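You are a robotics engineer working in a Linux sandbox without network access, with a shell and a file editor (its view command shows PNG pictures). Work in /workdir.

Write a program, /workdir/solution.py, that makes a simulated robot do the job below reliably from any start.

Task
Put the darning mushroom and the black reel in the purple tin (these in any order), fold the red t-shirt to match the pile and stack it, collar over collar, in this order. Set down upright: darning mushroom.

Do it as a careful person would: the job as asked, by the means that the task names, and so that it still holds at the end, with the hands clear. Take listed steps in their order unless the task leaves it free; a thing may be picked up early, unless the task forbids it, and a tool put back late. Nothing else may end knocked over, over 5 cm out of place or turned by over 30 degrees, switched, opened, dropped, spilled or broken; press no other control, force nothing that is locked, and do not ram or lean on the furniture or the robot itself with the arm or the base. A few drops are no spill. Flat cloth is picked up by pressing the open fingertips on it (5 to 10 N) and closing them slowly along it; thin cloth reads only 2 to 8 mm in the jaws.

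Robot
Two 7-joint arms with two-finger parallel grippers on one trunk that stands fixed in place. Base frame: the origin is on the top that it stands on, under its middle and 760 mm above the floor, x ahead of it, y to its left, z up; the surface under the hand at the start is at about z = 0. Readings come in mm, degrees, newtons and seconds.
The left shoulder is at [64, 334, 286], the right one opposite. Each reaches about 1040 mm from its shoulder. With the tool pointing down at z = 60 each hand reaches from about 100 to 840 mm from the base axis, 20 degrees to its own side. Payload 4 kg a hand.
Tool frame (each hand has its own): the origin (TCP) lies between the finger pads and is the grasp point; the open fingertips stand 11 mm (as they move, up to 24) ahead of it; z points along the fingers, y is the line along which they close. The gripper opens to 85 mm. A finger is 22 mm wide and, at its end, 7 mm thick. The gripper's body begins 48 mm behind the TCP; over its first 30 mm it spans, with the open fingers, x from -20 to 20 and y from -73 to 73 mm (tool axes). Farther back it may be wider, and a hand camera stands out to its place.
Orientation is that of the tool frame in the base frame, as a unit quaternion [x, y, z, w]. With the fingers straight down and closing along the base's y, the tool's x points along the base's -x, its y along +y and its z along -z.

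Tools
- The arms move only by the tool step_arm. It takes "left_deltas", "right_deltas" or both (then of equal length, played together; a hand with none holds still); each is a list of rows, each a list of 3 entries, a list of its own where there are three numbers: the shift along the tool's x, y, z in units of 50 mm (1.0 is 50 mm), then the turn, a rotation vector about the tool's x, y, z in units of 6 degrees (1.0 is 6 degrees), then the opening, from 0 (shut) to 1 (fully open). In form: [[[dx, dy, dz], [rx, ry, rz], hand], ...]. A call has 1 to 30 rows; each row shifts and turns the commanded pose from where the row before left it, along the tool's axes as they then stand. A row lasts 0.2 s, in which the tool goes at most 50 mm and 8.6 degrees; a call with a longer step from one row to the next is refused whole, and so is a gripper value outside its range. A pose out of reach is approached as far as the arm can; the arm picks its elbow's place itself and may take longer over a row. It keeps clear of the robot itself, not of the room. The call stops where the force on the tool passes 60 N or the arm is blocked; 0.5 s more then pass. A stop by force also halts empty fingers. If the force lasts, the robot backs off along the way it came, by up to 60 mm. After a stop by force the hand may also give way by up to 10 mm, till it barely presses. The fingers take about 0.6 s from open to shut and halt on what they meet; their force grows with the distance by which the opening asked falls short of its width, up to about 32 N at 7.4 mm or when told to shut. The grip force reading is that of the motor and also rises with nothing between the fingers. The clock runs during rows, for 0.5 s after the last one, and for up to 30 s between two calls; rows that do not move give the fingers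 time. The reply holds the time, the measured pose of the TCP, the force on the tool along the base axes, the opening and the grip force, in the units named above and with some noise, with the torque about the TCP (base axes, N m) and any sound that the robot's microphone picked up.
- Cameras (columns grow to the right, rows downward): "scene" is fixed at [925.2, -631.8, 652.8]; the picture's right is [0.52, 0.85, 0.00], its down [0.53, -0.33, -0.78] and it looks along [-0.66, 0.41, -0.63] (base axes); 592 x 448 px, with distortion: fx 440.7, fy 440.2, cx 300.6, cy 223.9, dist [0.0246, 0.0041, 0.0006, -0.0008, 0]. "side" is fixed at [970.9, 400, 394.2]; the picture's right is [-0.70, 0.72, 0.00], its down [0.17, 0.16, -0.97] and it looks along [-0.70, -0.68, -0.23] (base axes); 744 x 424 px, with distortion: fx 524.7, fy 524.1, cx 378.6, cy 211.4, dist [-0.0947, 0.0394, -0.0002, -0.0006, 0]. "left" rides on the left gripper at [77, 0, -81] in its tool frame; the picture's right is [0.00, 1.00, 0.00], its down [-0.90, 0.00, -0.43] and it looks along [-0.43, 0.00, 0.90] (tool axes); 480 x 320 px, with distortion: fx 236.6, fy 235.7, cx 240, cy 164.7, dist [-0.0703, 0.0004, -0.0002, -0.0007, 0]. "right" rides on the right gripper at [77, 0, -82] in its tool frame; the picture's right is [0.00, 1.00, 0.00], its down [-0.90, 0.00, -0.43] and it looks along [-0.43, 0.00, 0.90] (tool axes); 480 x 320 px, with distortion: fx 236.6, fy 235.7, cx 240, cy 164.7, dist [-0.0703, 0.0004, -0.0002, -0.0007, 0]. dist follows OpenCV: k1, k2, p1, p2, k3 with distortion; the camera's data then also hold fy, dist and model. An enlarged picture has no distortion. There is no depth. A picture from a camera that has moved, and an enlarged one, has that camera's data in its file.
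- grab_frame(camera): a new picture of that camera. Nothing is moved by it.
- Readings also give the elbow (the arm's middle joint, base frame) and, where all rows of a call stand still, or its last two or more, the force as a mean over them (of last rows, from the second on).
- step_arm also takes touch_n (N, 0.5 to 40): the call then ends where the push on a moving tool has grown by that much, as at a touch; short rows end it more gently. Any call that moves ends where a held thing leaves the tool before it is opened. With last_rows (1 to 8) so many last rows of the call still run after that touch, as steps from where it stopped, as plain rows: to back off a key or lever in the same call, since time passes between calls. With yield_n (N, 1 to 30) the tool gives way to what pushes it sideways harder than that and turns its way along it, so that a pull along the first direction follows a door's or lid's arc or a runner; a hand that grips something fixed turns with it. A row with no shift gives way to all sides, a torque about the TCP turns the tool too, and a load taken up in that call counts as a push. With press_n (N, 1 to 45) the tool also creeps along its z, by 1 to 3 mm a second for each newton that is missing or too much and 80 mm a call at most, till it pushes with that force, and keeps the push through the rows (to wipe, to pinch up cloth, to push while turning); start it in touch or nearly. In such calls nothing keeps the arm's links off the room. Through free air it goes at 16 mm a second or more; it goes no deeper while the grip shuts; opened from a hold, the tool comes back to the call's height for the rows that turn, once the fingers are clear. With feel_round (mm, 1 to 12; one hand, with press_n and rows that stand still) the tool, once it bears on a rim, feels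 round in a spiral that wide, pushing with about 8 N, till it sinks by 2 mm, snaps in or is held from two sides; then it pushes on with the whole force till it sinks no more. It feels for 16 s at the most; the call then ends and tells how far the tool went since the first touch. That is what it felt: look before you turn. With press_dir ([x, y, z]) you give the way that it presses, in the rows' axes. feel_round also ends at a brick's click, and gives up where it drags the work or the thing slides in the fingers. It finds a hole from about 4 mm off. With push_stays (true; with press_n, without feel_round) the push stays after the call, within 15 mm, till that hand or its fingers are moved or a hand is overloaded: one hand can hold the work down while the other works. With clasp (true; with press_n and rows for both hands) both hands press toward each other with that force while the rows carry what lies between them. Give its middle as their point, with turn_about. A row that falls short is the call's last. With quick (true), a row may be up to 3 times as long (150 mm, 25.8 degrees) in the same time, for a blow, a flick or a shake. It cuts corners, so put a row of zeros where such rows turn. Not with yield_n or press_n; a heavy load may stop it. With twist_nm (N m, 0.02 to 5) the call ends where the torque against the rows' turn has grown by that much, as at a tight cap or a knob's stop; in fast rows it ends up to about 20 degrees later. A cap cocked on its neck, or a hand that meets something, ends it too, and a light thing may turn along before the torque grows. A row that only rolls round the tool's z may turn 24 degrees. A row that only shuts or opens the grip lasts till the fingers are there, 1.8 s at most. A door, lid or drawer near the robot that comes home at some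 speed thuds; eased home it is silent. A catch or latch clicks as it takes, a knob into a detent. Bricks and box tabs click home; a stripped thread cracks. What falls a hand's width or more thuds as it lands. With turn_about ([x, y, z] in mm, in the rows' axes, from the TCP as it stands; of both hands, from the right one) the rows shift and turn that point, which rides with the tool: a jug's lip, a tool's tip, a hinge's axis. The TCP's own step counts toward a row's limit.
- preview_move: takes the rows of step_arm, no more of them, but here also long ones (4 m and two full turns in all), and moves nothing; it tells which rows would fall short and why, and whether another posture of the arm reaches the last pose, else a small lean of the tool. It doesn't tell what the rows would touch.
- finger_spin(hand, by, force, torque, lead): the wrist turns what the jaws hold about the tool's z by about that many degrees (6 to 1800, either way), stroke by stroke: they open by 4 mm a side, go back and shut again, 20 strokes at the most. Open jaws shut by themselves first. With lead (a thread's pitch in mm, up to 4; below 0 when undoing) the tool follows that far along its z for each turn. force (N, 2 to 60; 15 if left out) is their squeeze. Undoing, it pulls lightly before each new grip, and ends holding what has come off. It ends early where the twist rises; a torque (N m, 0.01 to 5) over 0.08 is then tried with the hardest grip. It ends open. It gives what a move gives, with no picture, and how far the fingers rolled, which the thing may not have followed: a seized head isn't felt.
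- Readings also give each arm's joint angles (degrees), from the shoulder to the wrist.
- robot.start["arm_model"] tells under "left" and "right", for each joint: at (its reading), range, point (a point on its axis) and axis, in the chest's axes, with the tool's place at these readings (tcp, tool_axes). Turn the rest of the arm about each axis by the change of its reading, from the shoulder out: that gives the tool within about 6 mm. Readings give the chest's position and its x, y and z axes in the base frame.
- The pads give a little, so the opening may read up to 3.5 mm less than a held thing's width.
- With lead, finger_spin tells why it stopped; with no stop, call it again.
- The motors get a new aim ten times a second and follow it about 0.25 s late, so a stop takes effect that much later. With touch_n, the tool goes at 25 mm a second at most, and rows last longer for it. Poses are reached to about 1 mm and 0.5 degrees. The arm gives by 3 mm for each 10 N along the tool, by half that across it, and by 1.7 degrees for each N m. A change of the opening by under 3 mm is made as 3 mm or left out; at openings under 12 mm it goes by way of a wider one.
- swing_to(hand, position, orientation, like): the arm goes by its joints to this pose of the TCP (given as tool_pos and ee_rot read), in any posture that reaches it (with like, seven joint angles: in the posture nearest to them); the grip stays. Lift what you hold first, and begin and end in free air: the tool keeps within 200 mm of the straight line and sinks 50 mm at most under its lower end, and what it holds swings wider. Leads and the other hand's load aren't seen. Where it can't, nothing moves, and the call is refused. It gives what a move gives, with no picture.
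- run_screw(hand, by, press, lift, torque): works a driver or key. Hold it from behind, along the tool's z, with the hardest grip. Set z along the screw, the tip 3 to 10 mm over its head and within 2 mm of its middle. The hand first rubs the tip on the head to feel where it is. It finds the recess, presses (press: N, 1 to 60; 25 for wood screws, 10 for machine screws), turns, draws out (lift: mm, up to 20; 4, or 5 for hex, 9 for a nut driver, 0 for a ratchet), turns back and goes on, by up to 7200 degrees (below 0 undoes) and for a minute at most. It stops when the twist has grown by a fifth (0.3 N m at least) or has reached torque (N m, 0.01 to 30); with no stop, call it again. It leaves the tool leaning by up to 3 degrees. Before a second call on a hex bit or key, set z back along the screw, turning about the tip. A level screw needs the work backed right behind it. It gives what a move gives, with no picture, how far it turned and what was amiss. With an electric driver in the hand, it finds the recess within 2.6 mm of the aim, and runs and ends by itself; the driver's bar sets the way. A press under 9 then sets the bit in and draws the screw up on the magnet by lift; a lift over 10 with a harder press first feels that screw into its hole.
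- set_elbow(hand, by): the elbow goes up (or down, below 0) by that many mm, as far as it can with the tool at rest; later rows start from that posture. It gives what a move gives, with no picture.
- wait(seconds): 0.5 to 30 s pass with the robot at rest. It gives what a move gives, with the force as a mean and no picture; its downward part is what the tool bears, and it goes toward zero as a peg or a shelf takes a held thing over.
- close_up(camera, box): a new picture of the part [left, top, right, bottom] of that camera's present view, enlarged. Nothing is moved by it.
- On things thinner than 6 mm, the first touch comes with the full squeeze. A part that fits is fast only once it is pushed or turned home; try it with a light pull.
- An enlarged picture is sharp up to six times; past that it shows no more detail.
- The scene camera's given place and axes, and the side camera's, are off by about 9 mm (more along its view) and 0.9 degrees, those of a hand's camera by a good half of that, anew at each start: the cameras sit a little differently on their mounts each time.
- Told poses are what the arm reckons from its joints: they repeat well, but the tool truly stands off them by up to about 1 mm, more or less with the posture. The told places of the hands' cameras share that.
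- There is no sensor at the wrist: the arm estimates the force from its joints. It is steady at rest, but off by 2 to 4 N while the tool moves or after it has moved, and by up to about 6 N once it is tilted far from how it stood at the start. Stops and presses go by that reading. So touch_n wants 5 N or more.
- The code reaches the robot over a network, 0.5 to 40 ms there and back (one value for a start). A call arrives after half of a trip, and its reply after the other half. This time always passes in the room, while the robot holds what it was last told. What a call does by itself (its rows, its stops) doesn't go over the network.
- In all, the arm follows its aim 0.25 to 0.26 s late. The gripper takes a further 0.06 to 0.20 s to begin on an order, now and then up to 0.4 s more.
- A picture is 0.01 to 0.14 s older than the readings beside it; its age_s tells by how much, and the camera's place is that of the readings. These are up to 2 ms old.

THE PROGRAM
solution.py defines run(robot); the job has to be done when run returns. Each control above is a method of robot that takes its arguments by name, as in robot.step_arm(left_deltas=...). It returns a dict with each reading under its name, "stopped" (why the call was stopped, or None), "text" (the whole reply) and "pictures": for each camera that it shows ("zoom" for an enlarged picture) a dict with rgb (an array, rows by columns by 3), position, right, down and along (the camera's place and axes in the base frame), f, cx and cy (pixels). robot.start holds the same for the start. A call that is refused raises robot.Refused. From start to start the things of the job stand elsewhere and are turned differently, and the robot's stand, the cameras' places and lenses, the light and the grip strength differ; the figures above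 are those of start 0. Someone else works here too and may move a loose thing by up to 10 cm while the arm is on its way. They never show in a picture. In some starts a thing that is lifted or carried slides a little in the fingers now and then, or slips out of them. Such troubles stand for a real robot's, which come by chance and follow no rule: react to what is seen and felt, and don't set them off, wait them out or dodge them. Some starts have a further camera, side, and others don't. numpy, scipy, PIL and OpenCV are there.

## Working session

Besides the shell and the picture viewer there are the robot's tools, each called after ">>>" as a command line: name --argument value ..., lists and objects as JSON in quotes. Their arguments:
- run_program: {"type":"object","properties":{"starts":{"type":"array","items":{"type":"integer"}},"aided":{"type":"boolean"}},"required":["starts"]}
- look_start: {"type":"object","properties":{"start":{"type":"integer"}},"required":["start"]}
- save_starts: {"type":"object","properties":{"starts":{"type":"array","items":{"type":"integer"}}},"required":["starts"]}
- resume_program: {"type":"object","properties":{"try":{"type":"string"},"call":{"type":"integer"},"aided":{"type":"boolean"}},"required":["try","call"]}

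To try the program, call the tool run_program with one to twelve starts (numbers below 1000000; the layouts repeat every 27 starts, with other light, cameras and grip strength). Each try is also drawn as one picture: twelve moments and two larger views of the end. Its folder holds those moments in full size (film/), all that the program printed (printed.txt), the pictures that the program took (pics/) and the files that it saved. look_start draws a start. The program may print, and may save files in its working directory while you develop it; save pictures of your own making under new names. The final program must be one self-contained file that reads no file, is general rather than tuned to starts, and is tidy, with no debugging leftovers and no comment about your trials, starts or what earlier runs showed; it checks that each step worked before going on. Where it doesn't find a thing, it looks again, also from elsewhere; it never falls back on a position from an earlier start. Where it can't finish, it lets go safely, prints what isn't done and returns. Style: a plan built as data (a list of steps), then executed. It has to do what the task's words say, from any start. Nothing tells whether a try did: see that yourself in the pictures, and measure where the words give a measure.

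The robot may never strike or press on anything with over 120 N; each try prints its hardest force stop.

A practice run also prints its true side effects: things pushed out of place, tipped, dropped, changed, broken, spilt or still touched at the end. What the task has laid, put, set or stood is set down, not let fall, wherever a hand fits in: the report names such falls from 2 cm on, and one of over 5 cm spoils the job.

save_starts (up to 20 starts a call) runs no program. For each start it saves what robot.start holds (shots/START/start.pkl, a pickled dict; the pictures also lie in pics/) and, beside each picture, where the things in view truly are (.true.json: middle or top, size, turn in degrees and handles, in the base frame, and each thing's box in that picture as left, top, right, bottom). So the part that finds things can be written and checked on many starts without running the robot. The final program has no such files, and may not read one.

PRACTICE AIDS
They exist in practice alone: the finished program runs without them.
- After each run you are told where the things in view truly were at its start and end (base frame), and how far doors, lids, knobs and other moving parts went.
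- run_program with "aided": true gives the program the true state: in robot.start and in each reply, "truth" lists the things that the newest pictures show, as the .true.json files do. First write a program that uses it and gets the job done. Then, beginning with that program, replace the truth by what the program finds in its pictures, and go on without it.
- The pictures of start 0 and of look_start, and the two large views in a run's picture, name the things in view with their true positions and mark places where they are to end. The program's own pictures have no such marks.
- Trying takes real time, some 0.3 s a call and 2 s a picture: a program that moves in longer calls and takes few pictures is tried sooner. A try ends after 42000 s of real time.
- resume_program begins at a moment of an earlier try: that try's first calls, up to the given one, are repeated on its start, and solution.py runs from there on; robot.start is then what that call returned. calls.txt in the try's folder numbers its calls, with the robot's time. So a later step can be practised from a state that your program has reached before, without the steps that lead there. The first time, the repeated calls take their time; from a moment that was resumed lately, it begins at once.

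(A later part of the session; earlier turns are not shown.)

```bash
cd /workdir && cat dev/res.py dev/r0.py dev/r1.py /tmp/mockres.py; cat dev/hooks.py; ls runs | tail -20
```

```text
def restore(robot):
    robot.start = dict(robot.start, pictures={})
    job = Job(robot); eyes = job.eyes
    eyes.gains = {c: np.array(g) for c, g in {'left': [1.0692296118890026, 1.0, 0.9693279832235289], 'right': [0.9901182989778433, 1.0, 1.0085276713012283], 'scene': [0.9983795911074159, 1.0, 0.9871224847580589], 'side': [1.0871312510155886, 1.0, 0.9305432949737811]}.items()}
    eyes.fixed = [c for c in ("scene", "side") if c in eyes.gains]
    robot.start["pictures"] = dict.fromkeys(eyes.gains)
    eyes.offsets = {h: np.array(o) for h, o in {'left': [5.445673710920126, -0.03812918168339889, -4.494467764414826], 'right': [-2.9930566794359486, -4.390679668623717, -3.10329294025218]}.items()}
    for hand in HANDS:
        view, pose = eyes.view(hand), job.arms.now(hand)
        eyes.mounts[hand] = (view.position - pose[:3]) @ axes_of(pose), view.axes @ axes_of(pose)
    import zlib, base64
    desk = Desk.__new__(Desk); desk.eyes = eyes
    desk.pile, desk.pile_size = Frame(np.array([448.85858154296875, -0.7116546630859375]), np.array([0.6853646768851785, 0.7282000135114493])), np.array([222.86184692382812, 187.22288513183594])
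    desk.sheet = Sheet(np.array([-159.82632774492083, -1186.7602678367853]) + 800, 800, 8.0)
    desk.clearances = 2.0 * np.frombuffer(zlib.decompress(base64.b64decode("eJzVnfdbFMnzxx8fRERFQRAVlKgkyWBCjIeKWVE5s3jen/Ux55xAFAUVEHNAESRHEREFAyKiD9+q6u6ZntnZ3Vm4Rb/743nL7mu7q7reVdU1//ufM14Hj5w4fe5idm5e/u2iew8eP3vxqqKqrrHl7buOzs/dvT/7XdxGj/Oe6B8YGj4jLikhJnJ68NTJE7w83F2H/ert/vTh3ZvG2spXpU8e3L2Tfz3n0rlTxw7tc8r3tPfaf+jYybMXr1y9fvN2UQnnqG1obiWO7z9+Dfv/AnIAFuT8pZxrN28V3r2vcLwRHP3DXEeO8fSZNCVoWkR0fHJ89B8LcvAoLkhuXsGd4vuPnpaWMY629x85x3C3UWO9JJCIaUF/JMi+Q8dOncMFgY318MlzlePTlx7O4eHp7es3NXh6ZExCUtyM8NBA/4k+nn8WyL79Bw4ePn76/OWrtCCPn70sr6yp5xzfwNCJY9z4CZOmBIaGRcUmJsZGhYUE+PmOHzvabfgfA7L/4KHDR44e5SCFsCClZa9r6pskDhfO4R8QDDtLY+sjXPr/EJADh44cO37i5MlTZy5cyb1xq+jeI1iQqtrGFoljxMgxxDE1eFp4VExCssZp9fd9/9rV0dbSUPO67Pnj+8W3b17Lvnj25NGDQ4qx7+DhoydOnj5z9uy58xezwURgZz3HBWlubf/QpXCMRkP3nxoUGhYZHZ80UwfS86VTArl1I/fKhTMnjhwYyhXZf/DIsZOnz56/cPHipctXcq7n37n74Enpq0pcEHC8MsdEP8YRlzhT9r6wtRDk/dvm+uqKl88e3SviIMcOH9w/ZBwHDh09fvLMuYuXrmRn51zNvXY9H0zk6YvyqromXJCv3/tUjslTkGNGbELy7KQ45n3J2I1Bzp0+efzIoSEioW116uz5i1dycq9du5534+bNAgnkIyzIr36VIzBkegRyzJyFTkt4X8MVyb588fyZU8ePHhqS7cW31YVL2Vev5d28mV9w6/btO2TrFdX1zW/fd37p6UPHq+GIi4tPSGQmIryvJcj13KtXLp0/exq21xCQ7D90hLbV5ezc6zcLgKGwqLj4bokOxGWEu4cn5wiPip4xY0Z0TGws7qwpk3yE9/32+WN7a1NdVfmLpw9LCm8V5N+4fjX7Mm4vIBkKjlNncFvBcty6U4QM9+8/ePhIBwILMt6XcURGRISHh0dERkVxEM8xI7n3/aCCFBcV3i64mZebc/niuTNOJ9mHZn4KttWVq9du5N8uLC5BhsePnzx99sxoRfAkDJs+bVpoaOi06WHhkRSgeI8DUx+GC4Lel5+H9+/fKykuvJWfdy3nCpCcOOpUi9934PCxE2QetK2K7t5/iAzPn5e+eAkvvY3QmR4SGhwUFBgYGBQcMi1MCVBc+n/iud7e2lyPx8jTJ48fP3pw727hbdxeQHL6xNGDTjQT4Dh5+twFMA/cVrAcj548A4ayslflFRUV5Vqv5Q7RCWyuoMCpU6b4+/tPmRoQFKI9RbpoQarKy16+KH0OMA/vlxTdKUCSC2dPHT/ivCMeOdDMc0AO3iosBj349PnLsvKK168rq6qrq6uq5HOE4l48Dqf4TZo0ceLESZP9pwaGaM919Fk1la9fV5S/Kit78fzpowclxUByLefyhbNONJP9h46eAA4083yUUQ8fPystK39dVV1TU1tXX19fV1ernOy/hAOeNHmSr4+Pt7e3j+9EvymBkqriPqu2tqamuqoSYF6WPn384B6RZF86f+aks8xk38GjqM5B1aKZ34Vt9fxFWUVlTW19Q0NjU3Nzc1NTYwOLtb6ipmIho88EH28vz3HjxnmOJ2+sUVVgIo2NjQ0N9XW1NVWV5WWlz4Ck6HZ+Xm42monR5gLpMNiFOngE/RVyFNwpQvN4/vLV66qa+sbmlpY3rW/fvm1tfdPS3ERL0k1BCgbxXl5enmPHjB492oPFXfKKgNN6A68WeFdjQ11NVcWrF0BSUnT7Jho8bC7tkqD8QelwZHAcaCBnL1zOuQYcxSUPHoF5lL+urq1vamlta3vX/v79+/b2d21v37C8g5BVYzw8PMaMGunm5uZOJ72/Joj/0P4OXm1tb1vfNDfV1zKS+3cLb928lnPpPCyJ8uPvYwxHj4J0ODEoDjCQk2fOX8omDjTzUpCD1XWoa9s7Oj587Ozs/PjhQ0f7u9aWtxjIc6E70t3dfaSbq4vLcIy9xoPmVWXVt89d8BZ4U8f79nd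v3zQ1AElZ6dNH98FM8nKvyNpkP4R3R5n8OX3mzKBA9OkrMHPgaITleP+hs+vT5y9fvnz+9KnrY0d7m5R6cHF1HeHq6jJsGEbD7h5eEyZLodb3bnwLvAl+A3xbM5E8f/IQN9c1WS1SWIQMKH8uXBjcglimr2pYHu5j1+ev3d09PT3fuuGbdX543yYlg4YNA4ph/b8wL8RAlOD314/enm58fYXfoOsjvA19cflL2Fy4JFcvnz99/DAaCRzDEE6cQQaSP1cGA2KUvgLzwHwi6Nrvvb0/+vp6e+Gb0VcS6bmfANAPFD9//FRAuByBJYH/3Iuv7z093V8+IUkTHvOlsCSFuLdILpJqwHDiPDKQ/MkdDIhR+qrpDeVFv37r7fuF3xi/8Pdv9JXeKmvS3z8MWdStFUBLMgpIcKF+Amtf349e9jY65ymmVwU8bCseTqCEQ/lzYxAcVtJX7fR1wUHhHqIt1Me/UrtiJfjCHcaNPYAU4jggcaVNxzh/wtu6lMhLzkSIaBvCCZJwIH9uDQJkv5X0VZf4usNdXdGo+/vZV+pQ/NYI8Lxu8G9uTDD6BwYF+E+agCTgzFxdOCe+TY6F1dwQcpw9j9F2HpNwhUVF/wWIPn3FOUa4kZsd7sK+UldnF2Xiwf+6w1k4Cv5x1Bh2IFIACSRwSo5yx/MFOV0s1EmhsHY6hUGMwjF8m0u4e4MAAVu3kr5iP/vI0XTwuY2gr/Tt65ev31gmfpTH2HHjxsI/jvUk4csDyEkTIG4Z64EnPnCOVPWiPqfCOVA1QDjBJdwgQMjWDdNXv9jPDt/Ta5zHaPpKfeCHvoMDoEz8uPHe3uMhThnvDRz+IoD08fX1gf+MMRhwKgreMssF4TZyULQN4QSTcAPn4LZumL6ieB22zQQf2C70lQClDzBEJn6ir++ECRN8fSf5+dNCYADp5T1hki+D8vbmORXDvCNFE8Rx995DUA0k4f4DEIP0lSvld+Hnhl+b3CqaPHpdF5GJ9/ObPHmyn98UbhqwmcaM9QT1yLbZRK4YjTPBKBtyuWp48uwFk3ADB5Ft3SJ9RXlq0Br+3K2OGE6uCPwVz8QHBEydOjVgquKs3NxG8tw2Gj7T8MNFXK9YO4GcIdlApzCqhlcVJOEGDqK1db0096Q8dSB3q6PdmSsCwxGZ+BBQ7YIDA0i+ivSuQMyqaJSW7LY0HBBtV5GEcwIIJUu88RsFhQQHsL3jMZq9PDhhcDCpds6BB/owpW4C77PQvrLbusjkTzHjwGgbJZwzQCh9xfLtofir+4LJj2MvkIT0L8EB5HQFBxzjv/olEls5bcFx7yHnaGxGCecUkFFK4QBIAvwnT/RlrohE+mT/gCCGB85WcPzo/aEh8bOe0xYcDx5zjpZWlHBOAGEnxQRBEgwmPZlcEU+bBASTcaDTHSs4vitVUkbCM3ZGIAoHhNuvq7lq6OwcEAMTysYg/OxWSaaFBAVMJVckElnMyMnpuguOz1oS61UGI45OkHADwNivCGUD99stlzupvBYOKMGYVgxkqcXQIMnpjhAcnVoS61UGiQPDbd5N0dPjOIdSJwSRqT3ZQQR2qQVoUfAMjwwPm46J3lBK9oZqna7g6NCSeFurMlzTcijdFH2OYsh1QhSZUqzV0Py2/aNui1AlJCoqElPv+AqTONDp9guOdxqSsWA9RlWGgry8fA3HmzbxPgc5tHVCFJkCpAL21hvt14FQhNV0omOwGDJjRqSWA5wuaGHG8VZ+K4b57iwXoY3j8zHNUSJzQLhNmb9hjnHo64QkMtHawUgqa6S2GSU4pGphVGx8XFxcTJSe40dvT8+3r8TRIpOg8CLrsVBWEGDpOb6wXKwjGJi50NUJUWTi3yalqzQy8cYZXr9ljRrxMVHh04IDNBzfuzFXQhyatzKJiP/DV63WpUDx0dNSLQe5F8c4eCFEqhOCyCwqLMYlkZwha2XiFXXWOoMc00P0HEDx8QNxaH4ELtqZ9UjZh1uco0zPAVGRI/uKCggX9HXCe/dKSmi52TGrNJdRj4PSzEQcgVN4MKw43Y737e1trcAh/Qi9fX0/JethC0L5ICVQtOAYOdo8B6bjeAFBWyd89PDhg/tK4INfR3Q5qO1lgkNkfRRn9ba1taW5oa5a/RG+fuvpwWyYYj0NtCCYoRMclbruFlx7Bzh4AcGyTvj06ZPHjySSdv4JEojC4cXzcIKjpampsb62+rW6nF1wTHd3S9ZTV80WpEjhqK6z4PAyy7Hv4JHjvBBiUSd88aL0OdLIn4FKUQWROUjCKxyNdVgGef1KXc4PHzu7KPkrrKf6NeXjiyUO6dcStmgW5MBhTF1czlEKIZo64asyoHn+lK06OxdRKSogERoOylULDixMlZe9UCLZtvb29x2Yjlesp7L85XOskGg41P3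LuynMbiw09PO8EGJZJ8QiGX6bFywpxCIVVIocJEzLwTJvjKMSf4XSZ0IjNbe0tr5twwKJYj3A8eThveJiLYfqUVg3hcmNhQbCUhcsQtDXCbHiV1FeVoZBcGv7h0/0Ia5YVkevFT4taKqfhgNzoZzjJexLsLEnvEbU2NTU3IIlq2ZhPcDx6H6xJKQsfTycu6Y3FhmIEiFY1gnrahAFjndR+cRoHhsd4EAMC8EstczBstP85wZPcV+p2tXW1dU3YBGxXlgPctyVhZTlqQuRkNkFwY1Fkl8phOjrhFjwe80CLpYUwp5Yb1+/gJAwrKSjwNBwYL2gkv3c90qKeR21HDYrrHRtLa4xtx7B8Ux/5kpxUGCIKZD9tCDZuTcK1AjBsk6IKCIE5t0BeLCDibBmE4xnJY5mheNuUeEdXtl+Ce4DbK+ykqyOrOfxQ1scSmRqGgQXJP827FQ1QtDWCQGlsZ4tiDB1qg+CIhHNJsNlDl5Te4R1zoIC1mvw5Bk4dPCGr16RHyTreQB2biGkLLRCuCkQIc8LKDxUIgRdnfAdehm+IMLU0WeFqV0zGM/KHFjlvMtagKj7A87YJ0/hfCotZScTWk9JsZGQ0qu3KFMgarqaB+wsQtDUCank2dryRvheYeoQaUkgIDBUDjznHiotQHDOFkPU8+Ah0jxBBvg3+KciYyGl1dNRMWY4NOlqLqFYhCDVCbHkCUcD/ne2IIqpR1pdESCRWoDyKQ69W4I0D5ChBBfrjhUhNVzOcERGx5sB0WV5K5lFY4Sg1gmp5NnZ0c6VzjCe3JpC8YlVG3mlaQG6CaYCMEhzFxkK79y+ZVVIaTniEgcAwl0sRQhKnRBLnl9hf4kIiC/IVOy2jjD2WkCibwECrZZPNHeAoaAg34aQkjmwzdMMiEEqTli0qBNSyZOK/YrS4b43LIo1KFueI0Bi0QJ0HYQn0uTn37yRl5dvQ0jpOGabAdGXphqUaErUCankScV+KZIbzxeEmvgNTnYg0bYAEcnVq9gzfP36NV4BsSakxmo55prgsCxNvXknoileJ2QlT9pfciTnTwsSG2UQaxGJrgUISW5ez82+kp2TkyNzGAkpasZROVIHAcIs2pNalrCUw/aXtm8c7yPER0daRr9Iom8BQpJbN/Nysy9duqLhMBJSoi2dcywcFAhZNDaRUSmH7S+5bzwwBB1jYuwMvR5hJJoWIE6CPaWwJnIlx1hI8T8vOJYMHsSX6h9jPfj+GqbvG09MTojVKURG8lnbAkTHI8YrQGLJYSGk1LZ04lg66K2Fa8xQaH+xHiwvpd8aPmhWUnyMAUmP3ALESHjklZ+nrUgZCinlzzOO5YMAYcZO3mPyxAl8f4muOP5BMfFJs+Yak/yQW4DoUOHSA0i0FSlDIaX+eeJYaQbElvvljbz+fH+JPkX5g+bNmWlE8ktuAUISIQYxGr5jV0jpONaY4MAEo7UDUW7k5aVC3jnKP2jmnHkLjEmGKS1AnITrRSSxrORYCCn1zxPHevsgIsFoEKIojbwT/bG+xkqFrJdX+qDFRiRurq7DRQsQkSgJE9uCUBFS6p9PQ46NdjmkBKMuaBSNvGQmUwJFqZB1V0sf9JcByZhR7u68BYiRKDkVpn3tCyn1zxPHZvsccoJRCuOVRl6qqkM0EsRLhazfXfqgZQYkYE4erAWIk3RqSEwIKfXPr1i9LmPzFnsGYpFgZMJK28jLwxFWKqQbCBHyBxmQsC4g9VD5+llDYkJI6Ti22zUQgwRjOS05a2ninmQ8y5Yod0JmxEofZEECjsEXAgJv9VCRMo9IYkJISRwbNv29fZedjWWcYCSnKD5D6bAMnh6p3NKJTUiapXyQniQIfJwf2JOv6op/aElMCCkNx7adWbY3lpUEY21dfSNf9V615xVAxL2p+MRkOD/EB2lJIqaHBgcGoD3Jh4qWxISQ0nLs3mtvYxkmGBubmjHbLI5bFSQmjm6yJSbNnJ2SqnyQlmRGRNi00BC0J+VQGa4nMSGkUuYvkjj++dfOglhJMLa+BYwPynGrgiQkJSXPnDVr9tyU+QuXpC1nH6QliY2OiggPA3tSDhV3Nz2JCSGl47AJYj3B2I4YXdJxy4w9KjZx1uw5c1NS5qUuWIQHLvsgmWRWckJcTPSMqKhI9VDR1bCAxISQgsAkXeKwC2Itwdj16TM1jarX7DlISur8BQsWLlry17L0lWvWZeAHSSSpc2cnJyXEx8XGqq5YV1XEKpYhh5+eY9ValcMmiM0EY/c31jQqXbPHSRSz5y1cvGTJX2lLl69YtXZ9xmb8IIUkbfHC1JQ5s2YmJyUmKq544gQLkjdN9oUUBlgSh00QGwnGbz29vaJpVLpmH588J3VR2rJly9NXrFy9dsPGzC3b4YMUkuVpSxbNT02ZO2f2LOV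QmaqvWHei1LIvpCgwydy6g3PYArGZYOz7+Us0jcrX7GfOnb946YqVq1avgeXYlLl1+66svf8KkjUr05f+tWjhgvmp81KkQ8Wi9g4hpH0hRQGWymELxGaCEVNzatOoctzOSlmwZNnKtevWb8jYCNtqx649e+FDiGRzxvo1q9KXpS1ZshhgxKFi0dXxnaSWfSGFHFu279rzr8MgugSji4vrCKVpVD1u4VMAJGPT5szMLcr+JZItmzeuX7t6RfqyZUvTFFds2WfDpJZ9IaXjsAViO8E4wm2ku9I0Kh+3aemr1m38e+s2WI4sse7//pO1c/uWTNxeq1auBBjmipMSDEgoGLYvpBjHXjMgdhKMo8cgho+v7rglmbNpy45du3ZLH/Pv3qxdO7b+vSlj/bq1a9fwQ2UuHCoWJCysty+kdBw2QOwlGMd6eo3nTaO64xa9yc49/0ifgq89u3dsg0XZmJEhHyp6Ei617AspHccAQESCcbwPYUwNCNYftyAPVG+ivnB7bd3yd2amcMULDUh4P4F9IaXjGBAISzD6Tpzk549qcJrFcauxQnl77d65Y/s2dqisXL7UksRTdHjYF1I6joGD+E4GURuIGOFR0XH64zbLgAMXZU/W7l14qGTAoWJA4i16buwLKR3HgLcW9yWAERkVE5eoO26z9hqD4LIoh4oBiS/vkjUhpPSfMFBjl7LUIKNQfhgdt8bLshtcMRwqepLggCmib9mEkNL/VesgNt2vXDeAU2oOyg+jY8p4UbJ2GZFgxyOf/WBCSJkH2W/QM64ciGolh4W8Cxb9ZZoDSPZYkkRHhotpHCNcTQgp0yB0afGsYYJRqq0JEQIRVvoqI/dumiROzEcBxejubl9ImQXhHJh4sAwaRbVT6FsW85rnMCRhE2tIMXp42BdSJkEkDiyB6cJ4bepEAdlgmkNPMj+FzRAKIsWIF/vsCilzIDoObUlSnwOSQCAyMcehJ5lHU52YYqSLfSwRbkNImQIx5lBKYD3arJwWxCSHTJKetih1DnquCFKMdLGPJ8KtCykzIDY5RFLOwthBhWRu22XzBDEmWQ0g81NmJ3PFGEgX+wKD7AkQuyDKKCBrHPzCrcb9LvxrOaqQ7ZYHlV2SDWsgFF6Uygp0lLwLDg4OCeWJcLMcliDSKCCrHGqrSZCScUhfjSrESoxlnWRbZsa61enoubhijAgPmz59elh4hJIINxZSdkGkUUDWOcToS1ZIHzDIv3t3b9+yacPaVelpQjFGR8+IioyMjJoRrSTCjYWUPRDtKCDrHB6i92dGbOKAbJ29sjAURs+VxhRjYnx8XGxMTExsXLySCDfFoQfRjwKyyqGMvozBOEix9T0WwtD2a2/Wjq2Z4LmYYkyZPTM5OSkxISEhMSk5WUqEGwkQmyAGo4Csc4jRl7MwnmO2vnPnzl27s7IcoPln944tmzO4YpyfMncOJu9mzpw1e84cNRFugkMHYjAKyDqHGH1JKaAVaCJb4bVt+44djMYcDPNcTDEuWjA/NXVeyty5c1PmpabOlxLh9iMGCwPRjwKyzqHk5OaDqa9am7GZXpl/b9lCNLt27zF1qGQJxZi+7K8lixdhJnL+/AULFy1aLCfCbUg1SxAro4BscYicHESMGRvolbFx0yai2bZj524zy7I3iynGtatWLF+2NC0NaBYDQ1ra0mVSItzu39FuLONRQFY55JzcurVr6LV23XrMlwLMlq3bd2iTW8YvUoyZGzesXb1q5Yr0dKBZCgzp6ZhCVhLhdn8PzYJYHQVknYPn5Fbjl6AXfPpqpAGWTFwWKd1ofU12bd+aScm7NfwPKX9FJMIdAbExCsg6B1Nu4oeUf0v8FpvlBLANkj27dsD22rQxY8P69bS0yroqiXAHQGyMArLOQZGQsrWl3b1y1RpcFpPfhLLcW/7O3LwJaWRLM7OttCA2RwHZ4liqOhvV3yxdlr4ClsX03vgna9eOHdu3bSUa2ffZ35l6EHujgKxxpEnuXzoBlqThspi31r17sjB5RzSOn0YyyAHbo4CscVBoIQ5k5UxOpXroUkf8J8L8w2gcjg9kEDpEbIwCMubA5Zg3VwmRlChpbgotiyMnmkTjaMSmAeGHiNVRQIYcSxZBfAThtwhaRdyaNHMWLYsmxnD0qw0MRDlErI4CMuBYvHA+RqyJ8UJGCCURn5BEy6KJ+hxQwYMAkQ4Ra6OALDgWLcCqeXJiXEwUF3Zc20VFx8TFaxpSMmzkP/5bEO0hYjgKyIJjPnZkoKqLCudSm6vt8IgoXBaNMsp0wEwGAWJxiBiOApI5qIlhZlJCXAzmn3nyg+c/MHMQGSVrVcoROtVMbBwilqOAZA6qACbGx0RjrRyHuGA6imWkAgKDcVmk7AFF+Q4r+kGBaA4Ri1FAEgdr9EEMnOC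CvbIT6OU7cbIfL2Wp+Rymu4YCxNo8uR7lMrem5qm0XkWGTwsNDmSDjrzoNd6H5pipraaSEnYo6zUwEOvz5NTL3BYc1AyH86WwwwcbYD1oQN54NupIzXkOKA85MBBb8+SkOQHCX7FsGmtPDGDN5NjhT6/RogAvstBytsiJHlgHYvg4BOl5OszvpioXEFgF05u64EbgvbERbu6jWEuEchFGyd+Z1hYDB7E5T04aCoIZk8VSxhlbeGm6IvYlYt8+dqmwJhW1xChAzKu9gYPYnienjmmhs1qqAVBdBq/AUKdoP+9+orYhixy3A/rbCSDK4xBwcA7W07GAq1ZlsLeSTSB1oZti1MlFjVwWVQc1onfOmtgD4Y9DAOeLz3WAsxoWRa6T4cUDN3aj8sf3b9++9/5grXX6OpAmov8tIKzJASf8Yc9JDAVQM6XK5eiRbEov9bd//trNmh11lTkpa2iqfv3fg7B5cj5wxOGiwFlNARR7hharJbOO8J8/6MYBTmfB9tNfWhBdHtcpcbBNEDELlpypPzYCUQCVqIBgdd9lGL/c+qmzo6PjY9cn9gPI3dlSZt1ur8rgQIzdrzKd12OcF3XKBQZTABWXwB8Gxvot+n9iRyXezH/X9q69Q3ESAkSqdbD2OqeYibWTXZonN8JtFA1MhbOaBVDRsTIIXSlUBgxonAR4rekR2uoT7+f676MuK7GWPE/OZbjbSOwmZYuCUe2MGBmkr+cLdh3j9IoGydthXAMuQq4Hig47Z0RdhiDaeXI0FRrH93rTooAjjojSgVAfeHNTvX4MKD7KQlOhxfzqgGp0ZkFka9fOkyNn6sIGKo8Xjlh+Hg0fQdiCY1F0agxPUqlmzjLeA6qamgaRrF07Tw6vJGDD8nAU7mO9fNivPC3MAqS5vqZKr4/xBBJdDNSNMeDyr2kQxdpv6+bJdX2GI44WxVVZFNpeliDVFbqMBc4gl/pKogfcWeAACDcSdsVCnif3ofPzF9aFy+aOc0ccFGIVRM0hjaTx3qzTh4YcDrDXw1GQM+zSC6VR1LFdHZTFpnSjCzlinMGN2yvAcpStNqvnwgaue8jR88Ar8mZBDvBrSHnyBWwc2/Xu/Qd6VILiiMX2MhgurMuzstEW7lo942wQfjEMC7rKsGkc28UqJJiSp0sKLFnHtpfluGdN5lsMG9EoTOdZ+/+kJaEWRnVIAY7tqmtoEo8T+SZsXmwv/aOOqsrlWkSPGP+ieYau86xdAVFv5YreDRzbhdf12JVDvMjzgyW0+faiB825yiPR5eqQGMgz5CDsnrQyIp+N7XpVUVmDj9xhi4K/8i91e03wpgfNyUPq1Xodu8Gkn585FFtLXMwVDy2gsV24KPwhSO/JETObp+3l6eU5dhQ9aE4F0VZQ5WeEDpmxMzM5xjvn+NguvGTMLEX8yt3q9gLHOhqf/PdTArE6bGLo3K8wk1PqY/SwG4UspZItyrv38vZCz4pP5Pj1gz1oDh/kYGPYxJAdiNwHH5EebIj9QWQpzOZ5qVpsL/Ss7Bkp3eC02Nhqm8MmhihEEQYvPWqy4DZ/mB5dmq5jW19sLzZYq58Nj+x49wadls1hE0MUNMok/OGf2ENHlvKEXWPXbC/yrDjZhC7bwYI01FSW2xs2MRRhvEoiHsd6JYc/cJINFmANNsr2ouFzOGtGDI+sq6qwO2xiKISVbPF88PXlbGW07yNyxBh8Nb2RHxvW3f2Vzf7BIZgmhk0MgdTVeGEcRX76rGIpbPgG2TzfXuqAxi56+hnNMDI1bMLpyQeL7XXiFH9MLlsUbAt8IW0vMTKzQ5kqZWrYhNPTQRbbC23+NHPENAG7hD0Nh20vdYjpu7a21haaWGZ22ISTE3QGi6JYCtk8ez6RcqSIsbI4Ra4RxLoDwyacmzI1WBRmKefYlHj+xCjaXvKgX3y0Z22NwdAM63eknJvEtmopzOYh+CpQt5c0epketvra1NQ+6Y6UE8sKVizl8FF+OrKnqrHHX8nDsOnxt+am9ql3pJxZ6LG2KIfYsy3Yc+7Y9tKMJ39VVmZ2ap+9O1JOBeGnI3vyoNhe8sD4UvNT++zdkXIuCD3/5Ti7T8K2l3aEvwNT+0zdfnUiCDpisnm+veSHKjg0tc/srVGngYjnpbIHW6qPuXB0ap+TOUyA8NiebS/+4JEBTO0zf2vUeSDK9qJHwRg+R8rxYRO/BURsL7x7ZfwcKceHTfweEOUudY6150g5PGzi94DId0WtPEfK0WETvwVE5rD2HClHh038DhDt3V2T48/tDZv4DSBq3i7PgfHn9oZN/AYQSw4z48/tDZsYehC69Kq7gzyAqX2/HUTc6XN0/Lm9YRNDDSIuvTo8/tzesImhBiEDuTiA8efOFlIOguw7xC+9Ojz+3NlCykEQau3gl14dG3/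ubCHlIAhvtsmj4Zl/lJByEERpf8LA5I8SUgMFKb7/hwkpx0C0LYJlf5KQcgxE37T5Bwkpx0As22j/GCE1QBBp6NkfIqQcAzGc3vZnCCmHQKwOBvwDhNR/A/IHCCn96/8ADTi9BA==")), "i1").reshape(201, 201)
    job.arms.planner.heights = desk.heights
    shirt = job.shirt = Shirt.__new__(Shirt)
    shirt.eyes, shirt.desk, shirt.hands = eyes, desk, ClothHands(eyes)
    shirt.frame = Frame(np.array([416.0, -506.0]), toward(39.0))
    shirt.expected = corners_of(Frame(shirt.frame.at(440 - 440.0 / 2), shirt.frame.axis), 440.0, 200)
    return job
def tipshot(*hands, r=55):
    for h in hands:
        if MOCK: continue
        arms, eyes = DEV["job"].arms, DEV["job"].eyes
        mount, lens = eyes.mounts[h]; local = lens @ -mount
        c = np.array([240 + 236.6 * local[0] / local[2], 164.7 + 235.7 * local[1] / local[2]])
        top = min(c[1] - r * 1.2, 320 - 2 * r)
        DEV["spy"].close_up(h, [int(c[0] - 1.5 * r), int(top), int(c[0] + 1.5 * r), int(top + 2 * r)])
def far(cam, point, r=70):
    if MOCK or cam not in DEV["job"].eyes.fixed: return
    eyes = DEV["job"].eyes
    if cam not in DEV: DEV[cam] = eyes.view(cam)
    eyes.close_up(cam, DEV[cam], np.array(point) + r * np.r_[np.eye(3), -np.eye(3)])

def shots(*points):
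    for cam in ("scene", "side"): far(cam, *points)

def perform(self, move, cloth):
    arms = self.arms
    for index, (hs, poses) in enumerate(move.pinches):
        if index: arms.carry([hovering(hs, poses)])
        self.pinch({h: move.holds[h] for h in hs}, poses, cloth)
    mid = lambda: np.mean([arms.pose[h][:3] for h in HANDS], 0)
    tipshot(*HANDS)
    arms.carry(move.path[:3]); shots(mid() - [0, 0, 80], 190)
    arms.carry(move.path[3:]); shots(mid(), 190)
    self.let_go(move.holds, move.stroke); shots(mid() - [0, 0, 60], 190)
def experiment(robot):
    job = restore(robot); sh = job.shirt; desk = sh.desk
    ClothHands.perform = perform
    sh.halve()
    sh.eyes.close_up(sh.hand, sh.view, at_level(sh.expected, 10))
    sh.put_on_pile(sh.look(12))
    cloth = sh.look(PILE_TOP + 10); log("RESULT", ints(cloth.extent(desk.pile)))
    sh.eyes.close_up(sh.hand, sh.view, at_level(corners_of(desk.pile, 280, 250), PILE_TOP))
_run = experiment
# crash check of a resumed experiment against the mock, with the cloth put as a strip or a packet
import sys,os,types,time,numpy as np
sys.path.insert(0,'/workdir/dev'); import mock
d='/workdir/mock/res'; os.system(f'rm -rf {d}'); os.makedirs(d); os.chdir(d)
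mod=types.ModuleType('sol'); sys.modules['sol']=mod; mod.MOCK=True
exec(compile(open('/workdir/solution.py').read().replace('if MOCK: print(hands.choose','if 0: print(hands.choose'),'/workdir/solution.py','exec'),mod.__dict__)
m=mock.Mock(int(sys.argv[1])); mod.MOCK_COLLAR=m.D[0]@[-1,0]; c=m.cloth; uv=c.uv.copy()
uv[:,1]=np.where(np.abs(uv[:,1])>94,np.sign(uv[:,1])*188-uv[:,1],uv[:,1])
if sys.argv[5]=='packet': uv[:,0]=np.where(uv[:,0]<211,422-uv[:,0],uv[:,0])
fr=mod.Frame(np.array([float(sys.argv[2]),float(sys.argv[3])]),mod.toward(float(sys.argv[4]))); c.X=np.c_[fr.at(uv[:,:1],uv[:,1:]),np.zeros(len(uv))]
mod.run(m); print(open('log.txt').read()[-int(os.environ.get('N',5000)):])


# ================================================================ development hooks
import builtins, pickle, time, traceback
MOCK = globals().get("MOCK", False)
DEV = dict(n=0, tag="start", job=None, truth=None, t0=time.time(), time=0)
np.set_printoptions(precision=0, suppress=True, linewidth=250)
def log(*a):
    with open("log.txt", "a") as f: builtins.print(*a, file=f)
def ints(v): return np.rint(np.asarray(v, float)).astype(int).tolist()
def print(*a): log("##", *a); builtins.print(*a)
class Spy:
    def __init__(s, robot): s.r = robot; s.start = robot.start; s.Refused = robot.Refused
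    def report(s, r, hands, what, t, goals):
        DEV["time"] = r["time"]; parts = []
        for h in hands:
            parts.append(f"{h[0]} {ints(DEV['job'].arms.measured(h, 0)[:6])} F{ints(r[h + '_ft_force'])} g{r[h + '_finger_gap']} j{ints(r[h + '_joint angles'])}".replace(", ", " "))
        log(f"  . {DEV['tag']} t={r['time']} {what} [{time.time() - t:.0f}s]", " | ".join(parts), goals)
        for l in r["text"].split("\n"):
            if l and not l.startswith(("left_", "right_", "time", "chest")) and "joints allow" not in l: log("  !", l[:260])
    def step_arm(s, **kw):
        if time.time() - DEV["t0"] > DEV.get("limit", 14000): raise RuntimeError("dev time limit")
        t = time.time(); r = s.r.step_arm(**kw); DEV["job"].arms.reply = r
        s.report(r, [h for h in HANDS if h + "_deltas" in kw], f"n{len(kw.get('left_deltas') or kw.get('right_deltas'))}", t, "")
        return r
    def swing_to(s, **kw):
        t = time.time()
        try: r = s.r.swing_to(**kw)
        except s.Refused as e: log("  ! swing refused", kw["hand"], ints(kw["position"]), ints(kw["like"]), str(e)[:200]); raise
        DEV["job"].arms.reply = r; s.report(r, [kw["hand"]], "swing", t, "like" + str(ints(kw["like"])).replace(", ", " "))
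        return r
    def preview_move(s, **kw):
        try: r = s.r.preview_move(**kw)
        except s.Refused as e: log("  ! preview refused", str(e)[:200]); raise
        log("  PREVIEW", len(kw.get('left_deltas') or kw.get('right_deltas')), r["text"][:420].replace("\n", " / ")); return r
    def keep(s, r, key, name):
        p = dict(r["pictures"][key]); p["truth"] = r.get("truth"); p["time"] = DEV["time"]
        cam = name.lstrip("z"); p["gains"] = DEV["job"].eyes.gains[cam]; p["offset"] = np.array(DEV["job"].eyes.offsets.get(cam, np.zeros(3)))
        if DEV["job"]: p["pose"] = {h: moved(DEV["job"].arms.now(h), gap=DEV["job"].arms.gap(h)) for h in HANDS}
        DEV["file"] = f"p{DEV['n']:03d}_{DEV['tag']}_{name}.pkl"
        pickle.dump(p, open(DEV["file"], "wb")); DEV["n"] += 1
        for t in r.get("truth") or []:
            if "centre" in t or "own_corners" in t: DEV.setdefault("things", {})[t["name"]] = t
        return r
    def grab_frame(s, camera): return s.keep(s.r.grab_frame(camera=camera), camera, camera)
    def close_up(s, camera, box): return s.keep(s.r.close_up(camera=camera, box=box), "zoom", "z" + camera)
def snap(*cams):
    for c in cams:
        if c in DEV["spy"].start["pictures"] and not MOCK: DEV["spy"].grab_frame(c)
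def hook(cls, name, tag=None, before=None, after=None):
    f = getattr(cls, name)
    def g(*a, **k):
        old = DEV["tag"]; DEV["tag"] = tag or old; t = time.process_time()
        try:
            if before: before(*a, **k)
            r = f(*a, **k); DEV["cpu"] = time.process_time() - t
            if after: after(r, *a, **k)
            return r
        except Trouble as e:
            if tag: log("  trouble in", name, e)
            raise
        finally: DEV["tag"] = old
    setattr(cls, name, g)
def true(name): return DEV.get("things", {}).get(name, {})
def shirt_truth():
    t = true("red t-shirt")
    return np.array(t["own_corners"] + [t["neck"]], float) if t else None
def true_face():
    C = shirt_truth()
    if C is None: return 0
    cross = lambda a, b, c: (b[0] - a[0]) * (c[1] - a[1]) - (b[1] - a[1]) * (c[0] - a[0])
    return int(np.sign(sum(cross(C[0], C[i], C[i + 1]) for i in (1, 2)) + cross(C[2], C[4], C[3]))) * (1 if MOCK else FACE_SIGN)
FACE_SIGN = -1
def note(**kw): pickle.dump(kw, open(DEV["file"][:-4] + ".note", "wb"))
def after_look(c, shirt, *a):
    C = shirt_truth(); note(outline=c.outline)
    log(f"LOOK {DEV['file']} t={DEV['time']} wall={time.time() - DEV['t0']:.0f} spread {c.spread:.2f} truth", None if C is None else ints(C), true("red t-shirt").get("lies_open"), true("red t-shirt").get("top_z"))
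hook(Job, "__init__", after=lambda r, job, robot: DEV.update(job=job))
def after_desk(r, d, eyes, tin):
    log("DESK", ints(d.pile.origin), ints(heading(d.pile.axis)), ints(d.pile_size), "true", true("folded yellow t-shirt").get("centre"), true("folded yellow t-shirt").get("yaw"), "places", len(d.places))
    pickle.dump(dict(corner=d.sheet.corner, clear=d.clearances.astype("f2"), pile=(d.pile.origin, d.pile.axis), size=d.pile_size, places=d.places), open("desk.note", "wb"))
hook(Desk, "__init__", "desk", after=after_desk)
hook(Desk, "find_pile", "pile")
hook(Tin, "look_for", "things")
hook(Tin, "approach", "approach")
hook(Tin, "stow", "stow")
hook(Tin, "track", after=lambda r, tin, v: log("TIN", DEV["file"], ints(tin.frame.origin), ints(heading(tin.frame.axis)), "true", true("purple tin").get("centre"), true("purple tin").get("yaw")))
hook(Tin, "locate", after=lambda r, tin, t, v, near, radius: log("FIND", DEV["file"], t.name, r, ints(tin.places.get(t, [0, 0])), round(float(t.find(v, tin.places[t], 15, tin.level(tin.places[t]))[1]), 2) if r else "", "true", true(t.name).get("centre"), true(t.name).get("tilt")))
hook(Shirt, "look", "look", after=after_look)
hook(Eyes, "calibrate", "cal", after=lambda r, e: log("CAL", {h: ints(o) for h, o in e.offsets.items()}))
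hook(Cloth, "recognise", after=lambda r, c: log("LIE", r[0] and (LIES.index(r[0]), ints(r[1].origin), ints(heading(r[1].axis)), round(float(c.fit(r[0])[0]), 1), list(c.corners(*r)))))
def after_verdict(r, s, c, f):
    e = PATTERN_SHEET.read(LIES[0].errors, f.local(c.outline))
    log("VERDICT", r, f"doubts {s.doubts} rough {c.roughness(f):.2f} (mean {e.mean():.1f} p96 {np.percentile(e, 96):.0f} ridges {c.ridges():.2f}) side {s.placer.side_cost(f):.1f} end {s.placer.end_cost(f):.1f} least {s.placer.least_cost:.1f}")
hook(Spreader, "can_be_folded", after=after_verdict)
_neckline = neckline
def neckline(view, nape, z, colour):
    r = _neckline(view, nape, z, colour); log("NECK", DEV["file"], round(float(r), 3), "true face", true_face() if colour is is_red else "")
    if colour is is_red: note(nape=(nape.origin, nape.axis), z=z, face=true_face())
    if MOCK: return float(true_face() == -1) if colour is is_red else float(nape.axis @ MOCK_COLLAR > 0)
    return r
hook(Shirt, "shows_front", "face")
def before_folded(s, c, length): log("FOLDED", ints(length), ints(c.extent(s.frame)), "pile", ints(c.extent(s.desk.pile)), "area", ints(c.sheet.area(c.mask) / 100), "ridges", round(float(c.ridges()), 2))
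hook(Shirt, "folded", before=before_folded, after=lambda r, s, c, length: log("   ->", ints(s.frame.origin), ints(heading(s.frame.axis)), ints(c.extent(s.frame)), "fill", round(float(c.sheet.area(c.mask) / np.ptp(c.extent(s.frame), axis=0).prod()), 2)))
hook(Shirt, "stack", after=lambda r, s: MOCK or s.eyes.close_up(s.hand, s.view, at_level(corners_of(s.desk.pile, 290, 260), PILE_TOP)))
hook(Placer, "__init__", after=lambda r, p, *a: log("PLACER cpu", round(DEV["cpu"], 1), "least", round(float(p.least_cost), 1)))
hook(Placer, "end_cost", "rate")
hook(ClothHands, "choose", after=lambda m, *a: DEV["tag"] != "rate" and log("CHOSE", m and f"cost {m.cost:.1f} span {m.span:.0f} " + " ".join(f"{h} {ints(o.spot)} in {ints(heading(o.inward))} -> {ints(m.path[-1][h][:3])}" for h, o in m.holds.items()) + f" stroke {ints(heading(m.stroke))}", f"cpu {DEV['cpu']:.1f}"))
hook(ClothHands, "correction", after=lambda r, s, hand, hold, cloth: (note(spot=hold.spot + r, inward=hold.inward, outline=cloth.outline + r), log("CORR", DEV["file"], ints(r))))
hook(ClothHands, "pinch", "pinch", before=lambda s, holds, poses, c: log("PINCH", {h: (o.thickness, o.least_gap) for h, o in holds.items()}), after=lambda r, s, holds, poses, c: snap(*holds))
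hook(ClothHands, "stretch", "stretch", after=lambda r, s, span: log("STRETCH", ints(span), "->", ints(r)))
hook(ClothHands, "perform", "carry")
hook(ClothHands, "get_ready", "ready", after=lambda r, *a: r or log("NOT READY"))
hook(ClothHands, "let_go", "letgo", before=lambda s, hands, stroke: snap("scene", *hands), after=lambda r, s, hands, stroke: snap(*hands))
hook(Job, "let_go", "recover", before=lambda job: snap("scene", "side"))
for _n in ("drags", "relayings"): hook(Spreader, _n, before=lambda *a, _n=_n: log("TRY", _n))
for _n in ("fold_side", "halve", "stack"): hook(Shirt, _n, before=lambda s, *a, _n=_n: log("STEP", _n, *a))
_run = run
def run(robot):
    DEV["spy"] = Spy(robot)
    if "setup" in globals(): setup(robot)
    try: _run(DEV["spy"])
    except Exception: log(traceback.format_exc()); builtins.print(traceback.format_exc()[-600:])
    DEV["tag"] = "end"; snap("scene", "side"); log("END t", DEV["time"], "wall", round(time.time() - DEV["t0"]))

def tips_log(what, holds):
    arms = DEV["job"].arms
    log("TIPS", what, " | ".join(f"{h} z{np.round(o.heights(moved(arms.now(h), gap=arms.gap(h))), 1).tolist()} cmd{np.round(o.heights(arms.pose[h]), 1).tolist()} pitch {arms.now(h)[TILT] @ o.inward:.1f} lean {arms.now(h)[TILT] @ left_of(o.inward):.0f} F{arms.force(h)[2]:.0f} g{arms.gap(h)}" for h, o in holds.items()))
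hook(ClothHands, "press_on", after=lambda r, s, holds, poses, force: log("SEAT", {h: np.round(o.heights(r[h]) + GIVE * force, 1).tolist() for h, o in holds.items()}))
hook(ClothHands, "pinch", after=lambda r, s, holds, poses, c: tips_log("shut", holds))
016_start1
016_start10
016_start11
016_start13
016_start14
016_start17
016_start18
016_start19
016_start21
016_start22
016_start23
016_start9
017_start0
018_start14
019_start13
020_start13
021_start13
022_start13
023_start13
024_start13
```

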